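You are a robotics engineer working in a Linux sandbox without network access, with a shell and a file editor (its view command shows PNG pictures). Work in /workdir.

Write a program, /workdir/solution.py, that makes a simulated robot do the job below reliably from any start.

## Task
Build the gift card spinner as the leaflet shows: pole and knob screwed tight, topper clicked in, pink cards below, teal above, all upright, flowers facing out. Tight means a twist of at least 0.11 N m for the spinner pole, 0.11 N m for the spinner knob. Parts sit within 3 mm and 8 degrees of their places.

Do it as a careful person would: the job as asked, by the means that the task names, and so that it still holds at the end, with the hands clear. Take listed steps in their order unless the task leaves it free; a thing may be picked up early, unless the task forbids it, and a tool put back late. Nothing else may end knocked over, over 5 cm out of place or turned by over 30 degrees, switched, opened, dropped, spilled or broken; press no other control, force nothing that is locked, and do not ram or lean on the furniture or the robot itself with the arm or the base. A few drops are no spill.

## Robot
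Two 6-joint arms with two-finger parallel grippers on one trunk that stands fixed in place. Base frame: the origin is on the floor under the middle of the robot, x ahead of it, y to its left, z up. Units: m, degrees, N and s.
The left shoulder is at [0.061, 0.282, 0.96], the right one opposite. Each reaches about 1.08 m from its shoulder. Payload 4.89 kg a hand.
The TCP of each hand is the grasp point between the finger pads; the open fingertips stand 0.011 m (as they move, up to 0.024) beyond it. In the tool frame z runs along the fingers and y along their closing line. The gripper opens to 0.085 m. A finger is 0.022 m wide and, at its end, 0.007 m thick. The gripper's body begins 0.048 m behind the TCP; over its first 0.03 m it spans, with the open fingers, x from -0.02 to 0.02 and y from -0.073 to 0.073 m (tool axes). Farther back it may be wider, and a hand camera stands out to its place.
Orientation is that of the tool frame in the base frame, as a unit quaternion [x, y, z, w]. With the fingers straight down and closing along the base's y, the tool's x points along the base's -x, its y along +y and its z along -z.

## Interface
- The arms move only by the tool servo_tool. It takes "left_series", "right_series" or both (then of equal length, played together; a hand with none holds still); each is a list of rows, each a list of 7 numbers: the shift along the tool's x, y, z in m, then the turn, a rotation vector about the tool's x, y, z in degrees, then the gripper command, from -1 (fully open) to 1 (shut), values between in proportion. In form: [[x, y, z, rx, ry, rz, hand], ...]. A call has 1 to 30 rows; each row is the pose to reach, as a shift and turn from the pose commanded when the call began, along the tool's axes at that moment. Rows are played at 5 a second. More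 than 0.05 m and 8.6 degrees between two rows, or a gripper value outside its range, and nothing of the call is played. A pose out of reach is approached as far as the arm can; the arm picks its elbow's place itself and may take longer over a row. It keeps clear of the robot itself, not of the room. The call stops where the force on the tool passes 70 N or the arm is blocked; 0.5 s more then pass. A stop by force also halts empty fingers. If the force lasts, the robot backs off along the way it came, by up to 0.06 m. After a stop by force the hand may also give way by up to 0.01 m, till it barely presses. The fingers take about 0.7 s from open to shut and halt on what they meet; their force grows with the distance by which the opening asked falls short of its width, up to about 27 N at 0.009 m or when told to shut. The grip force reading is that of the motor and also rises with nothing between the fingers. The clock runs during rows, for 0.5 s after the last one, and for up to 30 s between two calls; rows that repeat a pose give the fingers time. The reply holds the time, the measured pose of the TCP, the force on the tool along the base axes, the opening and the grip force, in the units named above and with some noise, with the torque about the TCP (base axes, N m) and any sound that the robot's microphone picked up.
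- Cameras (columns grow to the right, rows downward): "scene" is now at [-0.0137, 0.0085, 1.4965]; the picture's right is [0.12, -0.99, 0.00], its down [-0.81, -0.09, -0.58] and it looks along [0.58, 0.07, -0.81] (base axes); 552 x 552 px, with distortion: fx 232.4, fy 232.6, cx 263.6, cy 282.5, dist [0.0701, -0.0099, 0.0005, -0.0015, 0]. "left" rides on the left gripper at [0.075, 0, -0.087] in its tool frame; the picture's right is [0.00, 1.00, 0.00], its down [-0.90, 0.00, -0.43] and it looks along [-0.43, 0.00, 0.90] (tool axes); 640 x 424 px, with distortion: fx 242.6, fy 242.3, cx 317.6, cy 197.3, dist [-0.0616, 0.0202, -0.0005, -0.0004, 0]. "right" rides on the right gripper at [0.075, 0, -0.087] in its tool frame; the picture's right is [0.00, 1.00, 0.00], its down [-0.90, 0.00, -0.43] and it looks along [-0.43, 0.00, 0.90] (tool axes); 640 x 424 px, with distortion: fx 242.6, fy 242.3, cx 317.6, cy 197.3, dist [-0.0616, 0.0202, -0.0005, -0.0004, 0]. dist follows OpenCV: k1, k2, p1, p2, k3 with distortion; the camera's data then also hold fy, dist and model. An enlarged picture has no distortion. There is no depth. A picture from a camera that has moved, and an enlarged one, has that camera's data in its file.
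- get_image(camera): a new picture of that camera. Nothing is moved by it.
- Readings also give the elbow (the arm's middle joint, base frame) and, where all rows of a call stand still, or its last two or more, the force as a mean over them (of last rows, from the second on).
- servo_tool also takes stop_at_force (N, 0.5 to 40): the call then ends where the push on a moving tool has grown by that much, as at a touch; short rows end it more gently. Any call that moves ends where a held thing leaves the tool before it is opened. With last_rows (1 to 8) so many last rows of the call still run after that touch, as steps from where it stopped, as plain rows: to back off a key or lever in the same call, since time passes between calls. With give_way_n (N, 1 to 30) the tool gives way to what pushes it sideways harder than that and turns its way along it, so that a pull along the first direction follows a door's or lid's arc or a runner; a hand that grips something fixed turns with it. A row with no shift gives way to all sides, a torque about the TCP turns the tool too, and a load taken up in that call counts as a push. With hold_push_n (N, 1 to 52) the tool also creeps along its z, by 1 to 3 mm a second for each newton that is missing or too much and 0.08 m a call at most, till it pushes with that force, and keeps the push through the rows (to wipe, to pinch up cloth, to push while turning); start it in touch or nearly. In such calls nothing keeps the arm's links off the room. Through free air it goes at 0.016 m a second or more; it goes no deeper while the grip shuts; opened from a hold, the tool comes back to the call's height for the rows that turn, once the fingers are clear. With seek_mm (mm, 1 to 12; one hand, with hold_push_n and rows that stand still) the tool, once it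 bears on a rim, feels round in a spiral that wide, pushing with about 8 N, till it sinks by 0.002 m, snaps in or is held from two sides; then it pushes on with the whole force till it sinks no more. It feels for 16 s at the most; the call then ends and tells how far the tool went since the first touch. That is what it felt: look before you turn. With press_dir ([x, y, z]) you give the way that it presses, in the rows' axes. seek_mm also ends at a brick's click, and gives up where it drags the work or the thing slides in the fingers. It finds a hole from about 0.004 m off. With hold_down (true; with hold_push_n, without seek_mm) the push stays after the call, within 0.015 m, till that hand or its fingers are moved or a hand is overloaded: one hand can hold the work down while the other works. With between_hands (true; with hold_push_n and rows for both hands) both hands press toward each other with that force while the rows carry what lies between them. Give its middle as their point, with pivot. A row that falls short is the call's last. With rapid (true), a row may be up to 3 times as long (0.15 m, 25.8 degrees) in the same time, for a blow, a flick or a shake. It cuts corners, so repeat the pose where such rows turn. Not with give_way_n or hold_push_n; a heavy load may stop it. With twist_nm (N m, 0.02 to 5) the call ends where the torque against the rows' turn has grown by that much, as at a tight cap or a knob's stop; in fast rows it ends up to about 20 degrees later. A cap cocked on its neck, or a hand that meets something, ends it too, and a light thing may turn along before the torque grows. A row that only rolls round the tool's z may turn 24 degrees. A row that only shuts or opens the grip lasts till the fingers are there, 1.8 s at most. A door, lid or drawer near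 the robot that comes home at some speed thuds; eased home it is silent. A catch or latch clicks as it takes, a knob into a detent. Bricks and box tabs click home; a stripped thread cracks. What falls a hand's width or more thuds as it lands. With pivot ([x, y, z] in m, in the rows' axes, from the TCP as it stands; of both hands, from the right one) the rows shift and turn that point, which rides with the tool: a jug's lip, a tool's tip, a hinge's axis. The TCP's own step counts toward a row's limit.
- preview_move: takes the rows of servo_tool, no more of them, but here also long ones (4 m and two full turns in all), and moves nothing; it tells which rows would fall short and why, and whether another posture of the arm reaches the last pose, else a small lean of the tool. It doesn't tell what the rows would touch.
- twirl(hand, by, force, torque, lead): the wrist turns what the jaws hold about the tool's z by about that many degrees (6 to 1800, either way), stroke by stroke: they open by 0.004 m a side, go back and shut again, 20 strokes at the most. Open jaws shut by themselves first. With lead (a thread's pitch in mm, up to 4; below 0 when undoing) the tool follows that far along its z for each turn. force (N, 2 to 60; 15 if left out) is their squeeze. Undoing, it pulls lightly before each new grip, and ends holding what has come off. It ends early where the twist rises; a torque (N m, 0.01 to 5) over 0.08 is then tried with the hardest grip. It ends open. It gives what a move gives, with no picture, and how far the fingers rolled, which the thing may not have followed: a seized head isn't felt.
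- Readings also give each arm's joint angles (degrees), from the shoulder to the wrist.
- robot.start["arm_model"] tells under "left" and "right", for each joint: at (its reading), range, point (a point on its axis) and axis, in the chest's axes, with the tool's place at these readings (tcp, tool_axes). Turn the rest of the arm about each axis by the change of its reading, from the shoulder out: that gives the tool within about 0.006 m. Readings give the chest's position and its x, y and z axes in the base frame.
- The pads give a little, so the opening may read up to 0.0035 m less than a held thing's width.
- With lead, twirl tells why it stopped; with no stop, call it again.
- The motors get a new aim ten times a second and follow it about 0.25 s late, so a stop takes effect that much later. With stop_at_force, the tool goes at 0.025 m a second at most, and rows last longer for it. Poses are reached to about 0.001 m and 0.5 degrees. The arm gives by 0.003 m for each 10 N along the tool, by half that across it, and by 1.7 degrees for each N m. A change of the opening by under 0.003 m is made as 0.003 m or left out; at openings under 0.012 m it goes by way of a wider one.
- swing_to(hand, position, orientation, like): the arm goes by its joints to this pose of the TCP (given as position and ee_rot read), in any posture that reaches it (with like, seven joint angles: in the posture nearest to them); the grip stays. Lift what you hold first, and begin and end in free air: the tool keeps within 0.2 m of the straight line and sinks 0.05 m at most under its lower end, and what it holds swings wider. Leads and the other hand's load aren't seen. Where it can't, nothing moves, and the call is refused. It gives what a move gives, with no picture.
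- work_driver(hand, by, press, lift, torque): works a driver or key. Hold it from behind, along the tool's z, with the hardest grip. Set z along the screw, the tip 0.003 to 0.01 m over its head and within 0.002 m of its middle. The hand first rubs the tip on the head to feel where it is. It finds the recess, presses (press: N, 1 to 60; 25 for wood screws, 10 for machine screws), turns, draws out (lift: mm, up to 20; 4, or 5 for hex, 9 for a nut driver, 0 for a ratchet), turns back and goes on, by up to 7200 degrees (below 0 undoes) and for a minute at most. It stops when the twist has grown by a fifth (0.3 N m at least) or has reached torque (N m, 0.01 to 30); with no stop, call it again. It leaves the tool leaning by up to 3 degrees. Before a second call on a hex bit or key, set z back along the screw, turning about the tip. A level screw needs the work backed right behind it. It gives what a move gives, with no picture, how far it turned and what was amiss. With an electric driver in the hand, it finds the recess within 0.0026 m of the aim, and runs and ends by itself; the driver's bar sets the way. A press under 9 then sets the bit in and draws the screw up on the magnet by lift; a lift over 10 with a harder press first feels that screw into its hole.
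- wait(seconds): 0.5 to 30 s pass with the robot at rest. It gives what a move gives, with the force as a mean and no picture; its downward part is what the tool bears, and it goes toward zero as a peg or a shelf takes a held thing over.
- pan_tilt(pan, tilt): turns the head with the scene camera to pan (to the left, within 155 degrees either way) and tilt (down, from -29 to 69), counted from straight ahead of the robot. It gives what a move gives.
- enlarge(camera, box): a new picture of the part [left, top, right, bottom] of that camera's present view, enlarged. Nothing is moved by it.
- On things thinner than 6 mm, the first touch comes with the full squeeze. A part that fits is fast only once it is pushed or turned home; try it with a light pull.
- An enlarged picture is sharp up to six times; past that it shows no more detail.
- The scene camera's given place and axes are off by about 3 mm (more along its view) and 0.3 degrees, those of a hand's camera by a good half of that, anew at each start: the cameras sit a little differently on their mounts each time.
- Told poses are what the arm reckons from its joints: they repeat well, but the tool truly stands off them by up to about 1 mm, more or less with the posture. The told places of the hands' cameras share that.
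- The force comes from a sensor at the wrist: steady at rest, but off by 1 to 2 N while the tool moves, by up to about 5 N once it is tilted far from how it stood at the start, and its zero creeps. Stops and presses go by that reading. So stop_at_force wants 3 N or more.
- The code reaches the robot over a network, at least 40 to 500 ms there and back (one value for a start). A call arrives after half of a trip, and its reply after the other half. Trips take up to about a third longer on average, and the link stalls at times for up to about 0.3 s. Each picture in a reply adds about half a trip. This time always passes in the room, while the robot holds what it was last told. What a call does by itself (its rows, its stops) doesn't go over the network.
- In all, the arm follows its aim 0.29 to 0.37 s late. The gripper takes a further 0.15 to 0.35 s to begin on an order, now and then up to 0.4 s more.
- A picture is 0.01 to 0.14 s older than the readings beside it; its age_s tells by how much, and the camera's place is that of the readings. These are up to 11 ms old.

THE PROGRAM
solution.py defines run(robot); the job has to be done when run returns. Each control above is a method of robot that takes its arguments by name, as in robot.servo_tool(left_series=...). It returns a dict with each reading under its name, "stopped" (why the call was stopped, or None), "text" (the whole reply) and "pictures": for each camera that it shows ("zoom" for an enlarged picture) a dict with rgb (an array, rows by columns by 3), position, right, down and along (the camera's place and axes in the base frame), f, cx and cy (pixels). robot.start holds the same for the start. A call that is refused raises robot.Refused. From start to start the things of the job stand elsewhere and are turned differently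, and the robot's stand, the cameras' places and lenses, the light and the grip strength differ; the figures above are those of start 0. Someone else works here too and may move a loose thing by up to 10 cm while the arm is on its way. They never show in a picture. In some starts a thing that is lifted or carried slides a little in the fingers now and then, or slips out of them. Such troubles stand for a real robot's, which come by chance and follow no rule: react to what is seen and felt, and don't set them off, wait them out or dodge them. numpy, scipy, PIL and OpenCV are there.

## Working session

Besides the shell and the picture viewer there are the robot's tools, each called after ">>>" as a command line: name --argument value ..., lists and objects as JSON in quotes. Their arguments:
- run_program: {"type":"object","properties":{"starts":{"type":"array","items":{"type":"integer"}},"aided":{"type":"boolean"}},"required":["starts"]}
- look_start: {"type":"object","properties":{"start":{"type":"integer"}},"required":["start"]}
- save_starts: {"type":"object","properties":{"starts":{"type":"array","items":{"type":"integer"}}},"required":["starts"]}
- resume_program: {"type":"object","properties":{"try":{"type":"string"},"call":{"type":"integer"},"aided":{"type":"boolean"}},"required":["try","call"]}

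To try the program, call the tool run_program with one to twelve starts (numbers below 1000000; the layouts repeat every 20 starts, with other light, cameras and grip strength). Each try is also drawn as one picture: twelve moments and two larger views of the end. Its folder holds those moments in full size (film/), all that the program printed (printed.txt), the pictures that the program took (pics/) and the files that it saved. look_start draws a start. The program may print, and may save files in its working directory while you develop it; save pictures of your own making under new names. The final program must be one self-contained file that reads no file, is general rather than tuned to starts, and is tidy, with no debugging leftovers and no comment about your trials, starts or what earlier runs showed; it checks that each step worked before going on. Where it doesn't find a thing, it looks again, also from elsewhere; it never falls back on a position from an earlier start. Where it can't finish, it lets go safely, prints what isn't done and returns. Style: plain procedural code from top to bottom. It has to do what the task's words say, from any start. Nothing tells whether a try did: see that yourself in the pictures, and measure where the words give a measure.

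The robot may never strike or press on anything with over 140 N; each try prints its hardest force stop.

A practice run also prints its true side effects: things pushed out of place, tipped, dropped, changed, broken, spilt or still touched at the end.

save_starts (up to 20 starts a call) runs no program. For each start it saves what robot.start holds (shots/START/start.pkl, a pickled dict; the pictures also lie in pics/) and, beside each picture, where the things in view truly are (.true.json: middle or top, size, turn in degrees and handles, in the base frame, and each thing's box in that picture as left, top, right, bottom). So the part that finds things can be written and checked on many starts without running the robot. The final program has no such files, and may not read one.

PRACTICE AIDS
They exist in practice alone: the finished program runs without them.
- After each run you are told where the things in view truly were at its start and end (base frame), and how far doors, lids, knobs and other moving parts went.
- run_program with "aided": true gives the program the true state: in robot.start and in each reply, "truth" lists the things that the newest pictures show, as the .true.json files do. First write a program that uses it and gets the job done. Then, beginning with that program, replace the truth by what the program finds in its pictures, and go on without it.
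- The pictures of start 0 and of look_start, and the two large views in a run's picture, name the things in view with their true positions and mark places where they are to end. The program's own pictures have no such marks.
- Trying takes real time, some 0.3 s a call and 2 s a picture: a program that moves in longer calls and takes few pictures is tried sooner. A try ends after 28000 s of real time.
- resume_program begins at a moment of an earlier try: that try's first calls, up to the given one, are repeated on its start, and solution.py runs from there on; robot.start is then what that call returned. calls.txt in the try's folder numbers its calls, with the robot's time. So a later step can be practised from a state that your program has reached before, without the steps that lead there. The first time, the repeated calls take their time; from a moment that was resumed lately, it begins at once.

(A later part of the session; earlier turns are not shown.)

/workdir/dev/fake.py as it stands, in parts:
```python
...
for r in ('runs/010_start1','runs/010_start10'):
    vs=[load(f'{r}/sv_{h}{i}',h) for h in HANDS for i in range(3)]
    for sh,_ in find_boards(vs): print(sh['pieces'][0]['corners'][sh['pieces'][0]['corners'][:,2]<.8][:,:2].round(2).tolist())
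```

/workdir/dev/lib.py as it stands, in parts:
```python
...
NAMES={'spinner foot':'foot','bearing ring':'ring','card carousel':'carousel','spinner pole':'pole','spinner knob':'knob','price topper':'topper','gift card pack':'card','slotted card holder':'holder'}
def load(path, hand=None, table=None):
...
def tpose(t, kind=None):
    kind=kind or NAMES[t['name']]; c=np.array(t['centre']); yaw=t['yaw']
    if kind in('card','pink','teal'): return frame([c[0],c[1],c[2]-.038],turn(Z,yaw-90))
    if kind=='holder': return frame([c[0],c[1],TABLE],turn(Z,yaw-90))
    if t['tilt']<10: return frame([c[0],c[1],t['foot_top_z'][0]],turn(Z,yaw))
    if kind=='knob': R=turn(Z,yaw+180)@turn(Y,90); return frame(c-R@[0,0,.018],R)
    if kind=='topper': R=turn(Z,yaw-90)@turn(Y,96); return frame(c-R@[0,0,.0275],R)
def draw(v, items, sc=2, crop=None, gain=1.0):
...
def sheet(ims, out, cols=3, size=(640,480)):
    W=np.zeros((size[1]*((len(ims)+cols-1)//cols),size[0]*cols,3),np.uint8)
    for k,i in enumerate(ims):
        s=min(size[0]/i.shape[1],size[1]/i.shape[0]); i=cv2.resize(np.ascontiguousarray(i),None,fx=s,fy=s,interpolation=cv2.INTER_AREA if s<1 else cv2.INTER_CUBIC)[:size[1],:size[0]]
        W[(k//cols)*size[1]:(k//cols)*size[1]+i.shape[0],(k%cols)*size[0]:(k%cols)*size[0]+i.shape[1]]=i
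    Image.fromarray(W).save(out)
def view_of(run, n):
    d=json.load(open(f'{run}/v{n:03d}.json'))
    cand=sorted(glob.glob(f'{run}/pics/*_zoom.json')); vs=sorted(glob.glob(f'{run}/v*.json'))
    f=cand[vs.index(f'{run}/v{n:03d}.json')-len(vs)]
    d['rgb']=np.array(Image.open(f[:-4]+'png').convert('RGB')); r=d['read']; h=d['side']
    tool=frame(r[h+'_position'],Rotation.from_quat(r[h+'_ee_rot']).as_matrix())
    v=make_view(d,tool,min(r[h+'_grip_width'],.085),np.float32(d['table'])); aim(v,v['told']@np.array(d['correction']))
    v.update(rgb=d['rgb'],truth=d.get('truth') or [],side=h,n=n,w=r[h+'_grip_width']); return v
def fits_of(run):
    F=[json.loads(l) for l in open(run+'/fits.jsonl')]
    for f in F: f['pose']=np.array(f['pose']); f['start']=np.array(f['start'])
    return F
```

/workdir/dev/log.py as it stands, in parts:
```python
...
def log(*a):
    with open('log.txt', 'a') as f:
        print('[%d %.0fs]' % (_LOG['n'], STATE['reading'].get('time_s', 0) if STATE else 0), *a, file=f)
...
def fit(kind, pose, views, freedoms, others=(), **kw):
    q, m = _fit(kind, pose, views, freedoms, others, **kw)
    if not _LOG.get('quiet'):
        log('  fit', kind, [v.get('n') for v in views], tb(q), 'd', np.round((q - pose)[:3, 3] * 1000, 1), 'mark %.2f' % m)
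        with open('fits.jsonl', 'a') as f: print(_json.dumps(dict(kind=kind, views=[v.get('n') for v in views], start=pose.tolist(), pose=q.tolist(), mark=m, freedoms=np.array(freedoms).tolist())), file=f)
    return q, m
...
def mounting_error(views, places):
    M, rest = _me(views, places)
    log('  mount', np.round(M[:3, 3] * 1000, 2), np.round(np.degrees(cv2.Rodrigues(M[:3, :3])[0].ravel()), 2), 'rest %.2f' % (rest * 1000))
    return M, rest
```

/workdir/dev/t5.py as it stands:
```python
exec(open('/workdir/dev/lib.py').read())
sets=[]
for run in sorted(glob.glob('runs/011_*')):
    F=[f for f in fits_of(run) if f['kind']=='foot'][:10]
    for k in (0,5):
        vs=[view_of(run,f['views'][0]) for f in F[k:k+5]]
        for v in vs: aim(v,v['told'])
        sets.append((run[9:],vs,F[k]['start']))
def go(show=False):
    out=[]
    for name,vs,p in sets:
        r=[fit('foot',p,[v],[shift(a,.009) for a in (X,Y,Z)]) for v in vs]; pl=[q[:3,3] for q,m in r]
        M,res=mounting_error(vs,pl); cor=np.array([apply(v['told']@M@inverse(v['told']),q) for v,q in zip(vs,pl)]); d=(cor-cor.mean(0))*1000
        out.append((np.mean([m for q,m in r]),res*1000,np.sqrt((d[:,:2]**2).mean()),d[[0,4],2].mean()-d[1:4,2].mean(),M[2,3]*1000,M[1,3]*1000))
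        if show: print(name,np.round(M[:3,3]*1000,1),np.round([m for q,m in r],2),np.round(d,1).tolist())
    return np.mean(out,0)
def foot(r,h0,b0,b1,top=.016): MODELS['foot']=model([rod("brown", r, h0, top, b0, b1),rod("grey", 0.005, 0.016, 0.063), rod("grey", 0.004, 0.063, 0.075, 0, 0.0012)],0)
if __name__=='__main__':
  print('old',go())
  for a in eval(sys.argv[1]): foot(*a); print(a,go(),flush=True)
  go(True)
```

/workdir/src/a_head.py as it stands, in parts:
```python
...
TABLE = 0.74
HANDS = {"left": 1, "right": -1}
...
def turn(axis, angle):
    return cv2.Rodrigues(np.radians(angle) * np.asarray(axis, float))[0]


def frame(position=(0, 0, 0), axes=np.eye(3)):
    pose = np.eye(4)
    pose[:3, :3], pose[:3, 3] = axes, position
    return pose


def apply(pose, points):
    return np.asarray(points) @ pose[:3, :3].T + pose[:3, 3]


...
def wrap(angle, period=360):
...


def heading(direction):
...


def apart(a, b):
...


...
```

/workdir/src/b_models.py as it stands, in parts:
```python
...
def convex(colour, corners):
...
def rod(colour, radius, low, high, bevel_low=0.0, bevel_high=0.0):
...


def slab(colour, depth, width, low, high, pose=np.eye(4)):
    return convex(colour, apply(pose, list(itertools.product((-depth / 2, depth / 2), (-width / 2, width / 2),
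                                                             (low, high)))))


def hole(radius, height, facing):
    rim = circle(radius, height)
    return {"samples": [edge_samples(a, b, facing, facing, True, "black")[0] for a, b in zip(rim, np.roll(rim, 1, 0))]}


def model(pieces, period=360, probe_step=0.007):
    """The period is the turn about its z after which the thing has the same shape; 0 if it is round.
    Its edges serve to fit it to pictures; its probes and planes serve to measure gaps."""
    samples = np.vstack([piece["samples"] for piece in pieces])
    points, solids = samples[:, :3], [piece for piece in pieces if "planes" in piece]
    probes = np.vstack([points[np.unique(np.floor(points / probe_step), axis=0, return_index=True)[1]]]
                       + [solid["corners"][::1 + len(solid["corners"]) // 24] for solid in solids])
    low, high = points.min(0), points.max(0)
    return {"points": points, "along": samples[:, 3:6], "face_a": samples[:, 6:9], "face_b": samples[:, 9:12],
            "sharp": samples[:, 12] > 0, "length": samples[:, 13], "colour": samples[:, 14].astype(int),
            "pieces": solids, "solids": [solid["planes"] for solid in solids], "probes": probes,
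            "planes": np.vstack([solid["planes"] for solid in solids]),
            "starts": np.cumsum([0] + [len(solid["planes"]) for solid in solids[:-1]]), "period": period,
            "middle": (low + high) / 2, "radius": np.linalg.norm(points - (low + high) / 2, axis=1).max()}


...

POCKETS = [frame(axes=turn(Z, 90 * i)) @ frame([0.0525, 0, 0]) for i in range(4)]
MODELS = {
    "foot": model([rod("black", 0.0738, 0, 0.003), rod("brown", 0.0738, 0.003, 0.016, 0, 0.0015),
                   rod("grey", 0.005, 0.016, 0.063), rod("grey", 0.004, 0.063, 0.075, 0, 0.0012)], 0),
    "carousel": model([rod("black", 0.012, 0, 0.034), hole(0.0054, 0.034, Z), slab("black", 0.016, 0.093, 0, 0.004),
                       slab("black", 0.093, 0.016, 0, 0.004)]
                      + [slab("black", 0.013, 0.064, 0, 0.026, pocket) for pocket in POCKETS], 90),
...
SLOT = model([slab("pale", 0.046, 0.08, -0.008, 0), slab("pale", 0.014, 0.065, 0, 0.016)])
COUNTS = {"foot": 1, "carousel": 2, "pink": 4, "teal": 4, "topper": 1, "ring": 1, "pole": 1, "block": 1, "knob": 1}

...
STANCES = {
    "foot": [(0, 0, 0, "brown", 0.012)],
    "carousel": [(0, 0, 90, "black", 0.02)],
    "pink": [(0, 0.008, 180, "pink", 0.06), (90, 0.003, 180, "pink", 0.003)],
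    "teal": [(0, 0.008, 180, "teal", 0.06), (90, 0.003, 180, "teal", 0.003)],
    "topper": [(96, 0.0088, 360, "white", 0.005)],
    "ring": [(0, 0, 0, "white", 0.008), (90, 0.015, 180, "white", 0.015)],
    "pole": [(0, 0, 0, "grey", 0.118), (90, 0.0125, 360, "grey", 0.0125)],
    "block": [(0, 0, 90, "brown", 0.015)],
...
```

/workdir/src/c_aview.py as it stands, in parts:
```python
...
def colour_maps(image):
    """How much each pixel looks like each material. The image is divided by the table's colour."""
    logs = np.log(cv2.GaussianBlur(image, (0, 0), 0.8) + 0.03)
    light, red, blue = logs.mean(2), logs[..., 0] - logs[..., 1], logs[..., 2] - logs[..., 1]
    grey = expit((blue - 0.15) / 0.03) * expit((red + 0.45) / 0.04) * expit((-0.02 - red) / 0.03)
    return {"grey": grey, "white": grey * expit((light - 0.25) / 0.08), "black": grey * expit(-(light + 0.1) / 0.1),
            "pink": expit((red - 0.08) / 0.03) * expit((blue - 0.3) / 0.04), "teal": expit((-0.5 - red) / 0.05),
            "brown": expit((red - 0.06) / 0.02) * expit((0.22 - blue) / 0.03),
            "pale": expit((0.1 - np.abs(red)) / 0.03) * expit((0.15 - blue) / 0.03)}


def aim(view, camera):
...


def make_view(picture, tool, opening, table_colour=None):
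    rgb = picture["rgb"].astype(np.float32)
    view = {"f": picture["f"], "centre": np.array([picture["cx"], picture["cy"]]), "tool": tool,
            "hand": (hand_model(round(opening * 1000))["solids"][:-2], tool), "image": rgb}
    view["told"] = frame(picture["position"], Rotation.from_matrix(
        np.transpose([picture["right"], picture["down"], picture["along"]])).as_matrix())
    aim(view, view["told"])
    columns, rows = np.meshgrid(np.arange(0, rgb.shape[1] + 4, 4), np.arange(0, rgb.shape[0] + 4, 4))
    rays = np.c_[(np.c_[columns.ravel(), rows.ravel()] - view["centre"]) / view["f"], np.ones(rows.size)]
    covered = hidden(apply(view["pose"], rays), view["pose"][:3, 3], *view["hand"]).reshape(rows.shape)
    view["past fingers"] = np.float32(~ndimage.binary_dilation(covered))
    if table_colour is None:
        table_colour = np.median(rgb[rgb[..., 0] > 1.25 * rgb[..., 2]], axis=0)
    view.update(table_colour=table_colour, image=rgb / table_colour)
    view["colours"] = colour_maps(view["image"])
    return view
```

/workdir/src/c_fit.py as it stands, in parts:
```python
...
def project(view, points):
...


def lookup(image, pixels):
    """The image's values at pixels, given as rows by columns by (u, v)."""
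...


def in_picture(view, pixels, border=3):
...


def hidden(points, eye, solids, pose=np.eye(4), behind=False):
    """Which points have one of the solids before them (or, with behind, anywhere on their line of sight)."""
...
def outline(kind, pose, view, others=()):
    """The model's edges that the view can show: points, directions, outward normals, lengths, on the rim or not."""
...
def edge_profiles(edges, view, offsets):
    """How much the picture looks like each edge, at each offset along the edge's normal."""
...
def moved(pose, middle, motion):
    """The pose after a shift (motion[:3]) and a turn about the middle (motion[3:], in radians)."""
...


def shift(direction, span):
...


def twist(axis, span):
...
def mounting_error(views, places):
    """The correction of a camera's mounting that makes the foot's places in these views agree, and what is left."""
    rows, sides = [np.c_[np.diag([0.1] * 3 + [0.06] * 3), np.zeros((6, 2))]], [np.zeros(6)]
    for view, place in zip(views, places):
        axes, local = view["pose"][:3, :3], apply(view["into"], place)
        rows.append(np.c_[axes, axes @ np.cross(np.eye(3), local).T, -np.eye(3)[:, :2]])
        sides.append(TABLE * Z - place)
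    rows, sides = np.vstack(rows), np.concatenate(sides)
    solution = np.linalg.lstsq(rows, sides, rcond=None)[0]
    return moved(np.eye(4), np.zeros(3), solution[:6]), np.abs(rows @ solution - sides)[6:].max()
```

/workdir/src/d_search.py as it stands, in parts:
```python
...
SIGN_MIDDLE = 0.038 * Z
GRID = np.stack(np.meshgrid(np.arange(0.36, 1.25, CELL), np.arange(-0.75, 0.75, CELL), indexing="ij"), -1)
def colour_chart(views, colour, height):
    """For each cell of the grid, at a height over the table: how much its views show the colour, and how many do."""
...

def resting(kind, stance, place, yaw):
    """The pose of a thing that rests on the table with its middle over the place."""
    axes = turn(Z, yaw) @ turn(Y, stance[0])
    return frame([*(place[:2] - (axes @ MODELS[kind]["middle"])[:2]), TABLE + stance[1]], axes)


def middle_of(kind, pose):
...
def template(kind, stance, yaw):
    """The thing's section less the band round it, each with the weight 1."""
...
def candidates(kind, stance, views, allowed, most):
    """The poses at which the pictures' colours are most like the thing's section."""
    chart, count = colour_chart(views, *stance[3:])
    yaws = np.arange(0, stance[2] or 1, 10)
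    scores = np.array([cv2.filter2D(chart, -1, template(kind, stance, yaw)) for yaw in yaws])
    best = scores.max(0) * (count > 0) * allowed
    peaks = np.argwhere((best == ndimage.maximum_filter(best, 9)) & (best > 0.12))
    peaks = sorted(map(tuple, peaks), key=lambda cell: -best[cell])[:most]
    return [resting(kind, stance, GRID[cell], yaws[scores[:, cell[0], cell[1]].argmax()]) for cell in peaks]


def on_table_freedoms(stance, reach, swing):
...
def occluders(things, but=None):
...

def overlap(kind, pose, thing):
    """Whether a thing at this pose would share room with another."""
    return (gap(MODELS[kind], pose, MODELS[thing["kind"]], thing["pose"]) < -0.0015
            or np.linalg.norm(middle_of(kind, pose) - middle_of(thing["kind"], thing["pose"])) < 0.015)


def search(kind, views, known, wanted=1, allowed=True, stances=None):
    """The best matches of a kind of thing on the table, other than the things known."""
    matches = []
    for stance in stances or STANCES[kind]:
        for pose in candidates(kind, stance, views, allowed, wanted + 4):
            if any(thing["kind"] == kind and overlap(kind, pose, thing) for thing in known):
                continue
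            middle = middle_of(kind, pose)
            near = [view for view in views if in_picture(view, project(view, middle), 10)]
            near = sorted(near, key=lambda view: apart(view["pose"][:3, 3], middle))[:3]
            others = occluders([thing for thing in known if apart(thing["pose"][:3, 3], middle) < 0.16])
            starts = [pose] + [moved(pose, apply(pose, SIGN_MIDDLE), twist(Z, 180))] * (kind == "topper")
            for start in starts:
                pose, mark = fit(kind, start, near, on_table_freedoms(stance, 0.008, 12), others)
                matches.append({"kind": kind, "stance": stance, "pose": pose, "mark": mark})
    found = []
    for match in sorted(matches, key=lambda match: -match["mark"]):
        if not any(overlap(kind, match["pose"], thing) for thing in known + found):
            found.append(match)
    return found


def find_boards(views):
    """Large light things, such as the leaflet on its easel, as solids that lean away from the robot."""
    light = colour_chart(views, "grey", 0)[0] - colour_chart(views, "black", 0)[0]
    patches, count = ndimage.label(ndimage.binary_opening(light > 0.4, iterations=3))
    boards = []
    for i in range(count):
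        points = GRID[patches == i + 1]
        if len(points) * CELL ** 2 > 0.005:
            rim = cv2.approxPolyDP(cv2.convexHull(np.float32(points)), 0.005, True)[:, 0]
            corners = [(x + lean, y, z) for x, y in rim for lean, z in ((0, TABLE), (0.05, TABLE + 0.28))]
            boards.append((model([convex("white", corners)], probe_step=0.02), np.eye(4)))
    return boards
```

```bash
cd /workdir && python - <<'EOF'
p='/workdir/src/c_fit.py'; s=open(p).read()
s=s.replace('''        rows.append(np.c_[axes, axes @ np.cross(np.eye(3), local).T, -np.eye(3)[:, :2]])
        sides.append(TABLE * Z - place)''','''        sight = axes @ local / np.linalg.norm(local)
        trust = np.eye(3) - 0.7 * np.outer(sight, sight)
        rows.append(trust @ np.c_[axes, axes @ np.cross(np.eye(3), local).T, -np.eye(3)[:, :2]])
        sides.append(trust @ (TABLE * Z - place))''')
open(p,'w').write(s)
EOF
python dev/t5.py "[(.0735,.004,0,.0015),(.0735,.005,0,.0025),(.0735,.006,0,.0025),(.0733,.004,0,.002),(.0735,.004,0,.0035),(.0735,.004,0,.0025)]" | cut -c1-200 | head -14
```

```text
old [ 0.5981  0.3426  0.1791 -0.6967 -1.9861  0.7191]
(0.0735, 0.004, 0, 0.0015) [ 0.6567  0.2798  0.1576 -0.1088 -0.7699  0.7983]
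(0.0735, 0.005, 0, 0.0025) [ 0.6566  0.271   0.1474 -0.1481  0.2232  0.3398]
(0.0735, 0.006, 0, 0.0025) [ 0.6578  0.2673  0.1473 -0.0855  0.2884  0.3499]
(0.0733, 0.004, 0, 0.002) [0.6558 0.2907 0.1613 0.1181 0.4342 0.5714]
(0.0735, 0.004, 0, 0.0035) [ 0.65    0.2687  0.1512 -0.1395  1.1032 -0.0857]
(0.0735, 0.004, 0, 0.0025) [ 0.6549  0.2746  0.1553 -0.2133  0.1291  0.3754]
start0 [-1.1 -0.7  1.7] [0.72 0.71 0.7  0.69 0.71] [[0.1, -0.1, 0.1], [-0.1, 0.2, -0.2], [0.1, -0.1, 0.2], [-0.3, 0.2, -0.2], [0.2, -0.1, 0.1]]
start0 [-0.4  0.1  2.3] [0.71 0.71 0.72 0.7  0.71] [[0.1, -0.2, 0.0], [-0.2, 0.1, 0.4], [-0.1, -0.1, 0.1], [-0.1, 0.2, -0.0], [0.3, -0.1, -0.5]]
start1 [-0.3  0.1  1.1] [0.72 0.71 0.63 0.59 0.6 ] [[0.0, 0.1, -0.2], [0.2, -0.1, -0.2], [-0.2, -0.2, -0.1], [-0.0, 0.1, -0.1], [-0.0, 0.0, 0.6]]
start1 [ 0.6  0.4 -3.1] [0.56 0.63 0.61 0.59 0.55] [[0.6, 0.2, -2.9], [-0.3, 0.1, 2.0], [-0.4, -0.5, 1.4], [0.2, -0.5, 1.3], [-0.2, 0.6, -1.8]]
start10 [1.7 0.6 0.5] [0.67 0.67 0.63 0.63 0.58] [[0.1, -0.0, 1.0], [-0.1, 0.4, 1.1], [-0.0, -0.6, -0.7], [-0.5, 0.2, 0.1], [0.5, 0.0, -1.5]]
start10 [-1.1  1.1 -3.5] [0.63 0.65 0.64 0.62 0.61] [[0.7, 0.3, -1.8], [-0.3, -0.1, -0.1], [-0.1, 0.2, 0.5], [-0.3, -0.4, 1.3], [-0.0, 0.0, 0.1]]
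start11 [2.  0.3 1.4] [0.7  0.68 0.68 0.68 0.68] [[0.2, -0.0, 0.4], [-0.2, -0.0, -0.2], [-0.1, 0.0, -0.2], [0.0, 0.1, -0.1], [0.1, -0.0, 0.2]]
```

```bash
cd /workdir && python - <<'EOF'
p='/workdir/src/b_models.py'; s=open(p).read()
s=s.replace('''rod("black", 0.0738, 0, 0.003), rod("brown", 0.0738, 0.003, 0.016, 0, 0.0015),
                   rod("grey", 0.005, 0.016, 0.063), rod(''','''rod("brown", 0.0735, 0.005, 0.016, 0, 0.0025), rod("grey", 0.005, 0.016, 0.063),
                   rod(''')
open(p,'w').write(s)
p='/workdir/src/c_aview.py'; s=open(p).read()
s=s.replace('expit((0.15 - blue) / 0.03)}','expit((0.18 - np.abs(blue + 0.03)) / 0.03)}')
open(p,'w').write(s)
EOF
cat > dev/recal.py <<'EOF'
# rewrite the corrections of runs/011 with the present foot model
exec(open('/workdir/dev/lib.py').read())
for run in sorted(glob.glob('runs/011_*')):
    F=[f for f in fits_of(run) if f['kind']=='foot'][:10]; C={}
    for k in (0,5):
        vs=[view_of(run,f['views'][0]) for f in F[k:k+5]]
        for v in vs: aim(v,v['told'])
        C[vs[0]['side']]=mounting_error(vs,[fit('foot',F[k]['start'],[v],[shift(a,.009) for a in (X,Y,Z)])[0][:3,3] for v in vs])[0]
    for f in glob.glob(run+'/v*.json'):
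        d=json.load(open(f)); d['correction']=C[d['side']].tolist(); json.dump(d,open(f,'w'))
EOF
python dev/recal.py
cat > dev/t6.py <<'EOF'
exec(open('/workdir/dev/lib.py').read())
sets={}
for run in sorted(glob.glob('runs/011_*')):
    F=[f for f in fits_of(run) if f['kind']!='foot']
    for k in range(0,len(F),3):
        if min(f['mark'] for f in F[k:k+3])>.3: sets.setdefault(F[k]['kind'],[]).append(([view_of(run,f['views'][0]) for f in F[k:k+3]],F[k]['pose']))
def go(kind):
    out=[]
    for vs,p in sets[kind]:
        fr=[shift(X,.003),shift(Y,.003)]+([twist(Z,3)] if kind not in('ring','pole') else [])
        r=[fit(kind,p,[v],fr) for v in vs]
        P=np.array([middle_of(kind,q)[:2] for q,m in r]); D=np.array([-v['tool'][:2,0] for v in vs])
        A=np.c_[np.tile(np.eye(2),(3,1)),D.ravel()]; s=np.linalg.lstsq(A,P.ravel(),rcond=None)[0]
        z=[fit(kind,q,[v],fr+[shift(Z,.003)])[0][2,3]-p[2,3] for v,(q,m) in zip(vs,r)]
        out.append((np.mean([m for q,m in r]),s[2]*1000,np.std(A@s-P.ravel())*1000,np.mean(z)*1000))
    out=np.array(out); return f'{kind} n={len(out)} mark %.3f fwd-bias %.2f rest %.2f z %.2f'%tuple(out.mean(0))+' sd %.2f %.2f'%(out[:,1].std(),out[:,3].std())
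if len(sys.argv)==1:
    for k in sets: print(go(k))
    ims=[]
    for k in sets:
        vs,p=sets[k][1%len(sets[k])]; v=vs[1]
        ims.append(draw(v,[(k,fit(k,p,[v],[shift(X,.003),shift(Y,.003),twist(Z,3)])[0])],3,20,1.8 if k=='carousel' else 1.1))
    sheet(ims,'m.png',3,(640,540))
else: exec(open(sys.argv[1]).read())
EOF
python dev/t6.py
```

```text
carousel n=7 mark 0.398 fwd-bias -0.95 rest 0.49 z -1.94 sd 0.40 0.63
pink n=7 mark 0.603 fwd-bias -0.55 rest 0.31 z -1.74 sd 0.52 1.37
ring n=4 mark 0.599 fwd-bias -0.43 rest 0.12 z -2.28 sd 0.04 0.23
pole n=3 mark 0.460 fwd-bias -0.40 rest 0.14 z -1.99 sd 0.06 0.38
knob n=5 mark 0.696 fwd-bias 0.03 rest 0.18 z -1.76 sd 0.10 0.29
topper n=3 mark 0.410 fwd-bias -0.02 rest 0.68 z -0.52 sd 0.11 0.80
```

View /workdir/m.png

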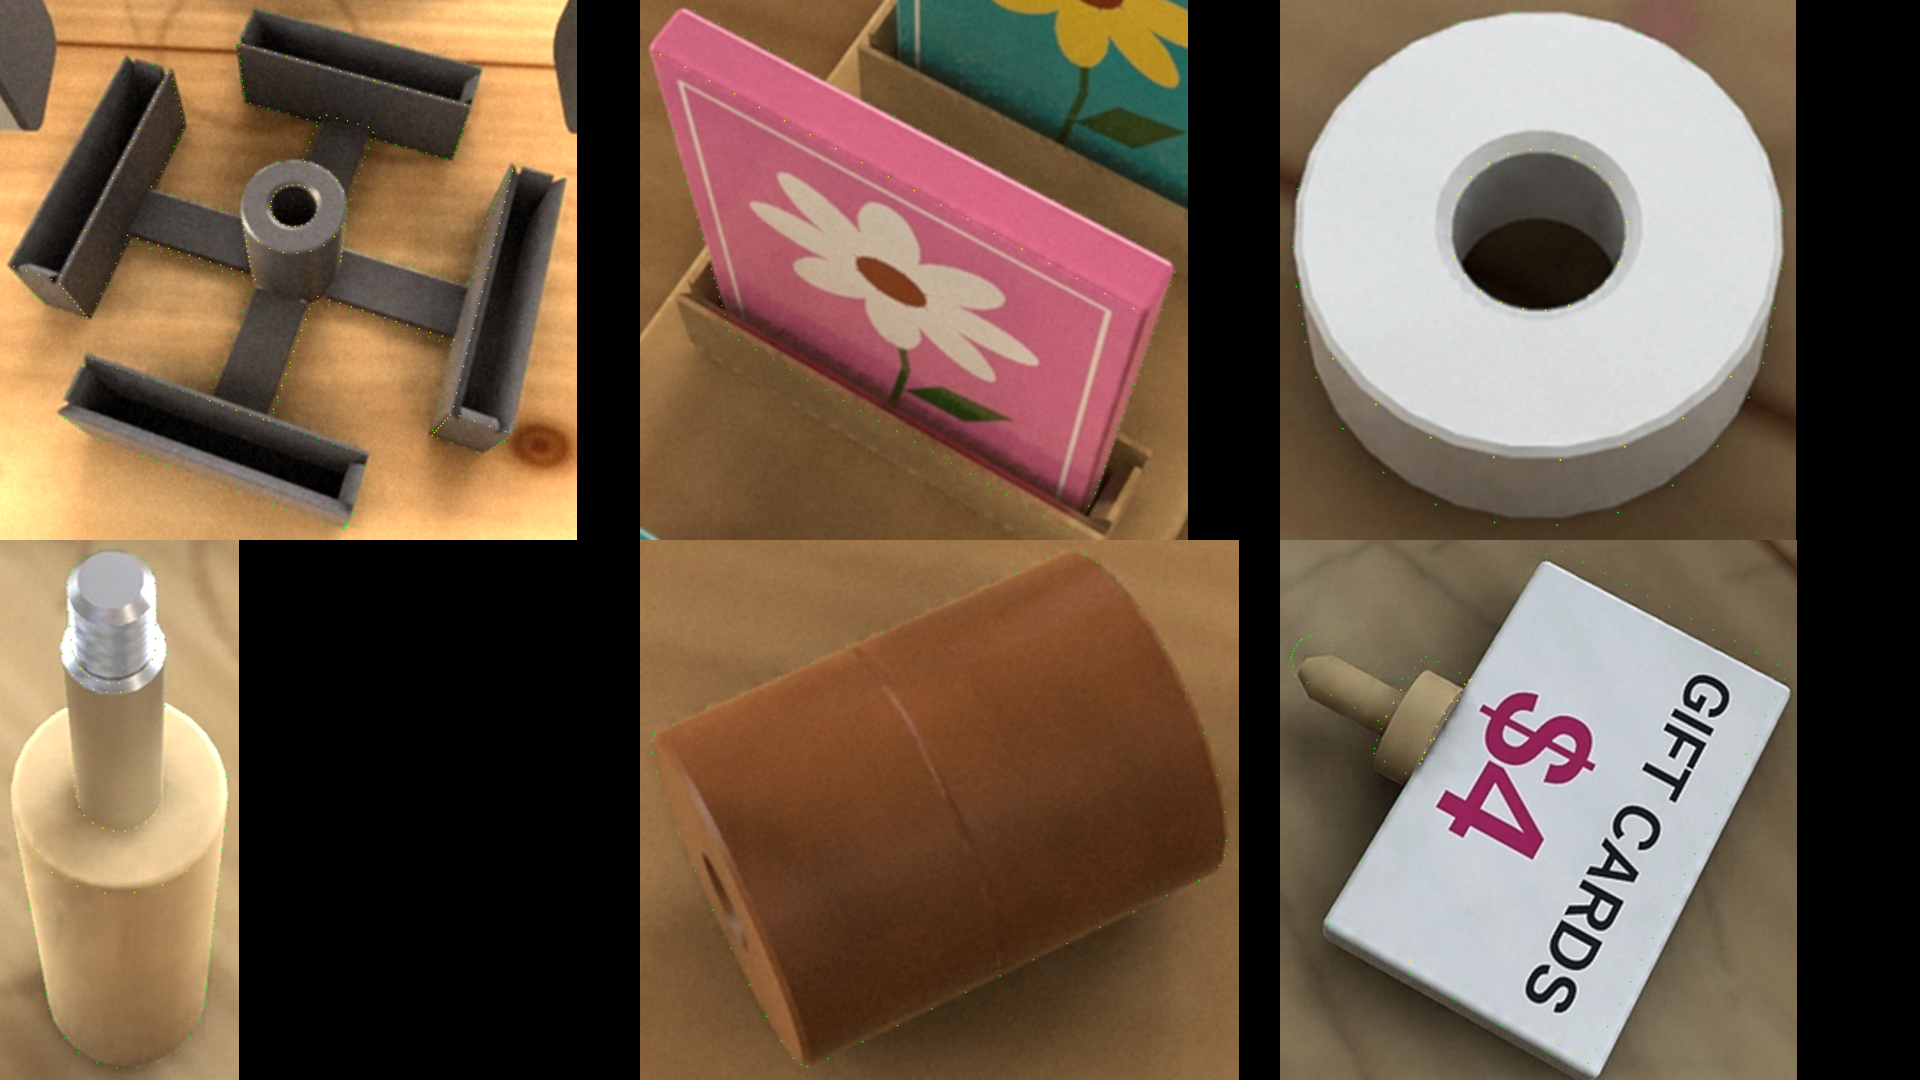

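```bash
cd /workdir && cat > dev/tune.py <<'EOF'
def box(c,d0,w0,d1,w1,lo,hi,pose=np.eye(4)):
    return convex(c,apply(pose,[(i*d/2,j*w/2,z) for d,w,z in((d0,w0,lo),(d1,w1,hi)) for i in(1,-1) for j in(1,-1)]))
m=.001
B={'carousel':(lambda R,d0,w0,d1,w1,h,aw,ah,rh:model([rod("black",rh*m,0,.034),slab("black",aw*m,(2*R-d0)*m,0,ah*m),slab("black",(2*R-d0)*m,aw*m,0,ah*m)]+[box('black',d0*m,w0*m,d1*m,w1*m,0,h*m,frame(axes=turn(Z,90*i))@frame([R*m,0,0])) for i in range(4)],90),[52.5,11,61,13,64,26,15,4,12]),
'ring':(lambda r,b:model([rod('white',r*m,0,.012,b*m,b*m)],0),[14.9,.7]),
'pole':(lambda r,h,r2,h2,r3,b:model([rod("pale",r*m,0,h*m),rod("grey",r2*m,h*m,h2*m),rod("grey",r3*m,h2*m,.127,0,b*m)],0),[12.4,80,5,114,4,1.2]),
'knob':(lambda r,b:model([rod('brown',r*m,0,.036,b*m,b*m)],0),[13.9,.7]),
'pink':(lambda d,w,h:model([slab('pink',d*m,w*m,0,h*m)],180),[5.8,55.8,76]),
'topper':(lambda d,w,lo,hi,rc,c0,rp,b,p0:model([slab("white",d*m,w*m,lo*m,hi*m),rod("pale",rc*m,c0*m,lo*m),rod("pale",rp*m,p0*m,c0*m,b*m)],180),[6,55.8,21,55,7,15,3,1.8,.5])}
def score(kind,zfree=True):
    out=[]
    for k,(vs,p) in enumerate(sets[kind][:5]):
        fr=[shift(X,.0015),shift(Y,.0015)]+([twist(Z,1)] if kind not in('ring','pole') else [])+[shift(Z,.0015)]
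        oth=[(SLOT['solids'],p)] if kind=='pink' else []
        q,_=fit(kind,P0[kind][k],vs,fr,oth,rounds=1); s=[]
        for v in vs:
            e=outline(kind,q,v,oth); pr=edge_profiles(e,v,np.linspace(-.003,.003,61)); s.append(pr[:,30]@e['length']/e['length'].sum())
        out.append((np.mean(s),(q[2,3]-p[2,3])*1000))
    return np.mean(out,0)
P0={}
for kind in sys.argv[2:]:
    f,x=B[kind]; x=np.array(x,float); MODELS[kind]=f(*x)
    P0[kind]=[fit(kind,p,vs,[shift(X,.006),shift(Y,.006)]+([twist(Z,5)] if kind not in('ring','pole') else []),[(SLOT['solids'],p)] if kind=='pink' else [])[0] for vs,p in sets[kind]]
    best=score(kind)
    for step in (1,.5,.5,.25):
        for i in range(len(x)):
            for d in (step,-step):
                y=x.copy(); y[i]+=d*(.4 if kind in('ring','knob') else 1)
                if y[i]<0: continue
                try: MODELS[kind]=f(*y); s=score(kind)
                except Exception: continue
                if s[0]>best[0]+.0005: best,x=s,y; break
    MODELS[kind]=f(*x); print(kind,x,best,go(kind),flush=True)
EOF
(python dev/t6.py dev/tune.py carousel ring > /tmp/a.txt &) ; python dev/t6.py dev/tune.py pole knob pink topper; sleep 20; cat /tmp/a.txt
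```

```text
pole [ 12.4   80.     5.   114.5    4.     1.45] [ 0.2815 -0.6704] pole n=3 mark 0.470 fwd-bias -0.29 rest 0.14 z -0.97 sd 0.08 0.35
knob [13.8  0.6] [ 0.5627 -0.002 ] knob n=5 mark 0.701 fwd-bias 0.01 rest 0.17 z -0.08 sd 0.11 0.45
pink [ 5.55 55.55 76.  ] [ 0.5482 -0.5077] pink n=7 mark 0.635 fwd-bias -0.61 rest 0.30 z 0.89 sd 0.64 3.11
topper [ 6.75 55.3  19.75 55.    7.25 14.5   2.75  2.8   1.5 ] [ 0.4534 -1.1322] topper n=3 mark 0.521 fwd-bias -0.11 rest 0.20 z -0.66 sd 0.65 0.45
carousel [51.5  12.25 63.25 13.75 64.   26.25 13.5   4.25 12.  ] [ 0.4092 -0.8799] carousel n=7 mark 0.563 fwd-bias -0.53 rest 0.17 z -0.59 sd 0.19 0.63
ring [14.9  0.5] [ 0.5879 -0.2164] ring n=4 mark 0.693 fwd-bias -0.10 rest 0.12 z -0.38 sd 0.05 0.19
```

```bash
cd /workdir && python - <<'EOF'
p='/workdir/src/b_models.py'; s=open(p).read()
a=s.index('def hole('); b=s.index('def model(')
s=s[:a]+s[b:]
s=s.replace('''    points, solids = samples[:, :3], [piece for piece in pieces if "planes" in piece]
''','''    points = samples[:, :3]
''').replace('for solid in solids])\n    low','for solid in pieces])\n    low')
s=s.replace('''[solid["corners"][::1 + len(solid["corners"]) // 24] for solid in pieces]''','''[piece["corners"][::1 + len(piece["corners"]) // 24] for piece in pieces]''')
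s=s.replace('''"pieces": solids, "solids": [solid["planes"] for solid in solids], "probes": probes,
            "planes": np.vstack([solid["planes"] for solid in solids]),
            "starts": np.cumsum([0] + [len(solid["planes"]) for solid in solids[:-1]]), "period": period,''','''"pieces": pieces, "solids": solids, "planes": np.vstack(solids), "probes": probes,
            "starts": np.cumsum([0] + [len(planes) for planes in solids[:-1]]), "period": period,''')
s=s.replace('''    points = samples[:, :3]
''','''    points, solids = samples[:, :3], [piece["planes"] for piece in pieces]
''')
a=s.index('def slab('); b=s.index('def model(')
s=s[:a]+'''def slab(colour, depth, width, low, high, pose=np.eye(4), flare=0.0):
    return convex(colour, apply(pose, [(i * (depth + more) / 2, j * (width + more) / 2, z) for i in (-1, 1)
                                       for j in (-1, 1) for z, more in ((low, 0), (high, flare))]))


'''+s[b:]
a=s.index('POCKETS ='); b=s.index('SLOT =')
s=s[:a]+'''POCKETS = [frame(axes=turn(Z, 90 * i)) @ frame([0.0517, 0, 0]) for i in range(4)]
MODELS = {
    "foot": model([rod("brown", 0.0735, 0.005, 0.016, 0, 0.002), rod("grey", 0.005, 0.016, 0.0625),
                   rod("grey", 0.004, 0.0625, 0.075, 0, 0.0014)], 0),
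    "carousel": model([rod("black", 0.012, 0, 0.034), slab("black", 0.0138, 0.091, 0, 0.004),
                       slab("black", 0.091, 0.0138, 0, 0.004)]
                      + [slab("black", 0.0124, 0.063, 0, 0.026, pocket, 0.0013) for pocket in POCKETS], 90),
    "pink": model([slab("pink", 0.0057, 0.0557, 0, 0.076)], 180),
    "teal": model([slab("teal", 0.0057, 0.0557, 0, 0.076)], 180),
    "topper": model([slab("white", 0.0066, 0.0555, 0.02, 0.055), rod("pale", 0.007, 0.0145, 0.02),
                     rod("pale", 0.0028, 0.001, 0.0145, 0.002)], 180),
    "ring": model([rod("white", 0.0149, 0, 0.012, 0.0005, 0.0005)], 0),
    "pole": model([rod("pale", 0.0124, 0, 0.08), rod("grey", 0.005, 0.08, 0.1145),
                   rod("grey", 0.004, 0.1145, 0.127, 0, 0.0014)], 0),
    "block": model([slab("brown", 0.044, 0.044, 0, 0.022)], 90),
    "knob": model([rod("brown", 0.0138, 0, 0.036, 0.0006, 0.0006)], 0),
}
'''+s[b:]
s=s.replace('"topper": [(96, 0.0088,','"topper": [(96, 0.0085,').replace('"pole": [(0, 0, 0, "grey", 0.118)','"pole": [(0, 0, 0, "pale", 0.04)')
open(p,'w').write(s)

p='/workdir/src/d_search.py'; s=open(p).read()
s=s.replace('''def resting(''','''def pillar_chart(views):
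    """For each cell of the grid: how much the views show upright edges on both sides of a pole that stands there."""
    total, count = np.zeros((2, *GRID.shape[:2]), np.float32)
    for view in views:
        light = cv2.GaussianBlur(view["image"].mean(2), (0, 0), 1.2)
        slope = np.dstack(np.gradient(light)[::-1]) / (light[..., None] + 0.2)
        rays = np.dstack(np.indices(light.shape)[::-1]) - project(view, view["pose"][:3, 3] - Z)
        rays /= np.linalg.norm(rays, axis=2, keepdims=True) + 1e-9
        across, along = np.abs(rays[..., 0] * slope[..., 1] - rays[..., 1] * slope[..., 0]), np.sum(rays * slope, 2)
        edges = cv2.dilate(np.float32(across / (across + 3 * np.abs(along) + 0.015)), np.ones((3, 3)))
        sideways = (GRID - view["pose"][:2, 3]) @ turn(Z, 90)[:2, :2]
        sideways /= np.linalg.norm(sideways, axis=2, keepdims=True) + 1e-9
        sides, seen = np.zeros((2, *GRID.shape[:2])), True
        for side, height in itertools.product((0, 1), np.linspace(0.012, 0.076, 5)):
            points = np.dstack([GRID + (side - 0.5) * 0.025 * sideways, np.full(GRID.shape[:2], TABLE + height)])
            pixels = project(view, points)
            seen &= in_picture(view, pixels) & (lookup(view["past fingers"], pixels / 4) > 0.99)
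            sides[side] += lookup(edges, pixels) / 5
        total += seen * np.sqrt(sides[0] * sides[1]) * lookup(view["colours"]["pale"], project(
            view, np.dstack([GRID, np.full(GRID.shape[:2], TABLE + 0.05)])))
        count += seen
    return total / (count + 0.5)


def resting(''')
s=s.replace('''    chart, count = colour_chart(views, *stance[3:])
    yaws = np.arange(0, stance[2] or 1, 10)
    scores = np.array([cv2.filter2D(chart, -1, template(kind, stance, yaw)) for yaw in yaws])
    best = scores.max(0) * (count > 0) * allowed
''','''    yaws = np.arange(0, stance[2] or 1, 10)
    if stance[3] == "pale":
        scores = pillar_chart(views)[None]
    else:
        chart, count = colour_chart(views, *stance[3:])
        scores = np.array([cv2.filter2D(chart, -1, template(kind, stance, yaw)) for yaw in yaws]) * (count > 0)
    best = scores.max(0) * allowed
''')
a=s.index('def search('); b=s.index('def find_boards')
s=s[:a]+'''def solidity(kind, pose, views):
    """1 less the share of the thing's place in which the pictures show bare table."""
    piece, shares = MODELS[kind]["pieces"][0], [0.0]
    points = np.array([(a + b) / 2 for a, b in itertools.combinations(piece["corners"][::1 + len(piece["corners"]) // 9], 2)])
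    points = apply(pose, 0.8 * points + 0.2 * points.mean(0))
    points = points[points[:, 2] > min(TABLE + 0.04, points[:, 2].mean())]
    for view in views if piece["colour"] != "pale" else ():
        pixels = project(view, points)
        shares.append(np.mean(lookup(view["colours"]["pale"], pixels[None])[0] * in_picture(view, pixels)))
    return 1 - max(shares)


def search(kind, views, known, allowed=True, stances=None):
    """The matches of a kind of thing on the table, other than the things known; the best first."""
    matches = []
    for stance in stances or STANCES[kind]:
        for pose in candidates(kind, stance, views, allowed, 2 * COUNTS[kind] + 4):
            if any(overlap(kind, pose, thing, 0.006) for thing in known):
                continue
            middle = middle_of(kind, pose)
            near = [view for view in views if in_picture(view, project(view, middle), 10)
                    and not hidden(middle[None], view["pose"][:3, 3], *view["hand"])[0]]
            near = sorted(near, key=lambda view: apart(view["pose"][:3, 3], middle))[:3]
            others = occluders([thing for thing in known if apart(thing["pose"][:3, 3], middle) < 0.16])
            for start in [pose] + [moved(pose, apply(pose, SIGN_MIDDLE), twist(Z, 180))] * (kind == "topper"):
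                slot = [(SLOT["solids"], start)] * (kind in CARDS and stance[0] == 0)
                pose, mark = fit(kind, start, near, on_table_freedoms(stance, 0.008, 12), others + slot)
                mark *= solidity(kind, pose, near) * (1 if stance is STANCES[kind][0] else 0.9)
                matches.append({"kind": kind, "stance": stance, "pose": pose, "mark": mark})
    found = []
    for match in sorted(matches, key=lambda match: -match["mark"]):
        if not any(overlap(kind, match["pose"], thing, 0.002) for thing in known + found):
            found.append(match)
    return found


'''+s[b:]
s=s.replace('def overlap(kind, pose, thing):','def overlap(kind, pose, thing, slack):').replace('< -0.0015','< -slack')
open(p,'w').write(s)
p='/workdir/src/b_models.py'; s=open(p).read()
s=s.replace('COUNTS =','CARDS = ("pink", "teal")\nCOUNTS ='); open(p,'w').write(s)
EOF
python dev/recal.py
cat > dev/t4.py <<'EOF'
exec(open('/workdir/dev/lib.py').read())
runs=sorted(sum([glob.glob('runs/'+a) for a in sys.argv[1:]],[]))
for r in runs:
    t0=time.time(); views=[]
    if glob.glob(r+'/sv_*'):
        for h in HANDS:
            tc=load(f'{r}/sv_{h}2',h)['table_colour']
            views+=[load(f'{r}/sv_{h}{i}',h,tc) for i in range(3)]
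    else:
        l=[l for l in open(r+'/log.txt') if 'search pole' in l]
        if not l: continue
        l=l[0]; views=[view_of(r,n) for n in eval(l[l.index('pole')+5:l.index(']',l.index('pole'))+1])]
    T={(t['name'],tuple(t['centre'])):t for v in views for t in v['truth']}.values()
    known=[]; line=r[5:]
    for kind,n in COUNTS.items():
        f=search(kind,views,known); known+=f[:n]
        tk=[t for t in T if NAMES.get(t['name'])==(kind if kind not in('pink','teal') else 'card')]
        def err(th):
            if not tk: return 0,0
            m=middle_of(kind,th['pose']); t=min(tk,key=lambda t:apart(t['centre'],m)); tp=tpose(t)
            ax=0 if th['stance'][0]==0 else 2
            return np.linalg.norm(middle_of(kind,tp)-m)*1000, abs(wrap(heading(th['pose'][:3,ax])-heading(tp[:3,ax]),th['stance'][2])) if th['stance'][2] else 0
        e=np.array([err(x) for x in f[:n]]).max(0) if f else (99,99)
        bad='!!' if e[0]>8 or e[1]>8 or len(f)<n else ''
        line+=f" |{kind[:3]}{bad} {min([x['mark'] for x in f[:n]] or [0]):.2f}/{f[n]['mark'] if len(f)>n else 0:.2f} {e[0]:.0f},{e[1]:.0f}".replace('0.','.')
    print(line,'%.0fs'%(time.time()-t0),flush=True)
EOF
(python dev/t4.py '010_start1?' '010_start[37]' > /tmp/a.txt &) ; python dev/t4.py '011_*' '009_*'; sleep 3; cat /tmp/a.txt
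```

```text
009_start0 |foo .45/.28 2,0 |car .37/.01 1,0 |pin .57/.29 2,0 |tea .49/.30 2,0 |top .48/.33 2,0 |rin .64/.32 2,0 |pol .43/.34 1,0 |blo .30/.18 0,0 |kno .63/.20 2,1 14s
009_start13 |foo .48/.14 1,0 |car .38/.22 2,1 |pin .42/.23 3,3 |tea .48/.29 3,0 |top .60/.51 2,0 |rin .82/.50 1,0 |pol .42/.28 1,0 |blo .25/.25 0,0 |kno!! .27/.22 970,72 14s
009_start8 |foo .46/.07 2,0 |car .40/.21 4,0 |pin .64/.24 3,1 |tea .55/.20 3,1 |top .81/.73 2,0 |rin .84/.50 2,0 |pol .43/.32 2,0 |blo .28/.16 0,0 |kno .52/.34 2,1 11s
011_start0 |foo .48/.04 1,0 |car .35/.18 1,1 |pin .55/.32 2,1 |tea .50/.36 2,0 |top .51/.45 1,1 |rin .66/.39 1,0 |pol .43/.29 0,0 |blo .32/.27 0,0 |kno .60/.20 1,1 15s
011_start10 |foo .54/.04 4,0 |car .47/.20 3,1 |pin!! .31/.27 233,87 |tea!! .35/.33 207,51 |top .64/.59 1,0 |rin .82/.36 2,0 |pol .42/.34 1,0 |blo .29/.27 0,0 |kno .66/.31 2,0 13s
011_start11 |foo .54/.03 2,0 |car .40/.19 2,0 |pin!! .35/.28 26,71 |tea .41/.32 6,2 |top .58/.56 1,0 |rin .63/.16 1,0 |pol .42/.31 2,0 |blo .26/.17 0,0 |kno .72/.23 0,0 13s
011_start12 |foo .57/.05 2,0 |car .46/.18 2,1 |pin!! .25/.24 235,65 |tea!! .35/.35 259,17 |top .58/.50 3,1 |rin .66/.30 1,0 |pol!! .29/.29 317,0 |blo .30/.22 0,0 |kno .65/.24 2,0 14s
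011_start13 |foo .47/.10 2,0 |car .38/.01 2,0 |pin .43/.23 2,0 |tea!! .31/.25 27,8 |top .70/.56 2,0 |rin .72/.27 1,0 |pol .42/.33 2,0 |blo .30/.29 0,0 |kno .52/.29 2,0 13s
011_start3 |foo .39/.02 2,0 |car .41/.17 2,1 |pin .49/.35 3,1 |tea .52/.27 3,1 |top .66/.57 3,0 |rin .68/.38 1,0 |pol .44/.34 2,0 |blo .29/.18 0,0 |kno .60/.32 2,0 7s
011_start4 |foo .58/.03 2,0 |car .41/.23 4,1 |pin .50/.33 3,3 |tea .40/.36 5,1 |top .63/.61 2,0 |rin .73/.46 2,0 |pol .40/.34 2,0 |blo .26/.20 0,0 |kno .59/.23 3,2 7s
010_start10 |foo .56/.00 6,0 |car .37/.18 4,1 |pin .53/.31 4,1 |tea .55/.37 4,1 |top!! .62/.33 18,180 |rin .80/.45 3,0 |pol .39/.29 5,0 |blo .28/.26 0,0 |kno .68/.27 2,1 14s
010_start11 |foo .46/.02 1,0 |car .38/.17 1,0 |pin!! .35/.30 19,52 |tea .41/.32 5,1 |top .61/.55 1,0 |rin .65/.43 1,0 |pol .41/.31 1,0 |blo .25/.21 0,0 |kno .70/.10 1,0 14s
010_start12 |foo .51/.04 1,0 |car .38/.19 3,0 |pin .43/.22 3,1 |tea .35/.35 3,2 |top .52/.46 1,0 |rin .57/.21 2,0 |pol!! .32/.28 325,0 |blo .26/.22 0,0 |kno .56/.42 2,1 14s
010_start14 |foo .53/.09 1,0 |car .47/.29 1,0 |pin .56/.24 2,1 |tea .50/.32 2,0 |top .62/.52 2,0 |rin .80/.39 1,0 |pol .52/.34 2,0 |blo .24/.20 0,0 |kno .75/.26 1,2 11s
010_start16 |foo .57/.03 1,0 |car .49/.19 1,0 |pin .67/.22 2,2 |tea .62/.29 2,1 |top .74/.60 1,0 |rin .64/.56 2,0 |pol .46/.28 1,0 |blo .36/.31 0,0 |kno .50/.39 2,2 13s
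010_start18 |foo .37/.03 4,0 |car .32/.28 6,1 |pin .49/.23 4,1 |tea .51/.34 5,3 |top .62/.62 3,0 |rin!! .42/.37 292,0 |pol!! .34/.27 10,0 |blo .28/.22 0,0 |kno .32/.27 6,1 13s
010_start3 |foo .39/.25 1,0 |car .42/.07 3,0 |pin .48/.35 3,0 |tea .38/.31 4,1 |top .64/.58 1,1 |rin .72/.38 4,0 |pol .45/.31 1,0 |blo .29/.28 0,0 |kno .62/.32 4,0 14s
010_start7 |foo .47/.06 1,0 |car .46/.19 4,1 |pin .57/.24 4,2 |tea .47/.28 3,1 |top .60/.53 1,0 |rin .67/.43 4,0 |pol!! .33/.32 970,176 |blo .38/.19 0,0 |kno .38/.15 3,0 13s
```

```bash
cd /workdir && cat > dev/t7.py <<'EOF'
exec(open('/workdir/dev/lib.py').read())
ims=[]
for r,h in (('runs/011_start10',1),('runs/011_start12',1),('runs/011_start11',-1)):
    l=[l for l in open(r+'/log.txt') if 'search pole' in l][0]; views=[view_of(r,n) for n in eval(l[l.index('pole')+5:l.index(']',l.index('pole'))+1])]
    k=0 if h>0 else 3
    f=search('pink',views,[])[:4]+search('teal',views,[])[:4]
    ims+=[draw(views[k+1],[(x['kind'],x['pose']) for x in f],2),draw(views[k],[(x['kind'],x['pose']) for x in f],2)]
    c=np.dstack([colour_chart(views,'pink',.06)[0],colour_chart(views,'teal',.06)[0],colour_chart(views,'teal',.06)[1]/8]); ims.append((c[::-1,::-1]*255).astype(np.uint8))
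sheet(ims,'m.png',3,(600,390))
EOF
python dev/t7.py
```

```text
(no output)
```

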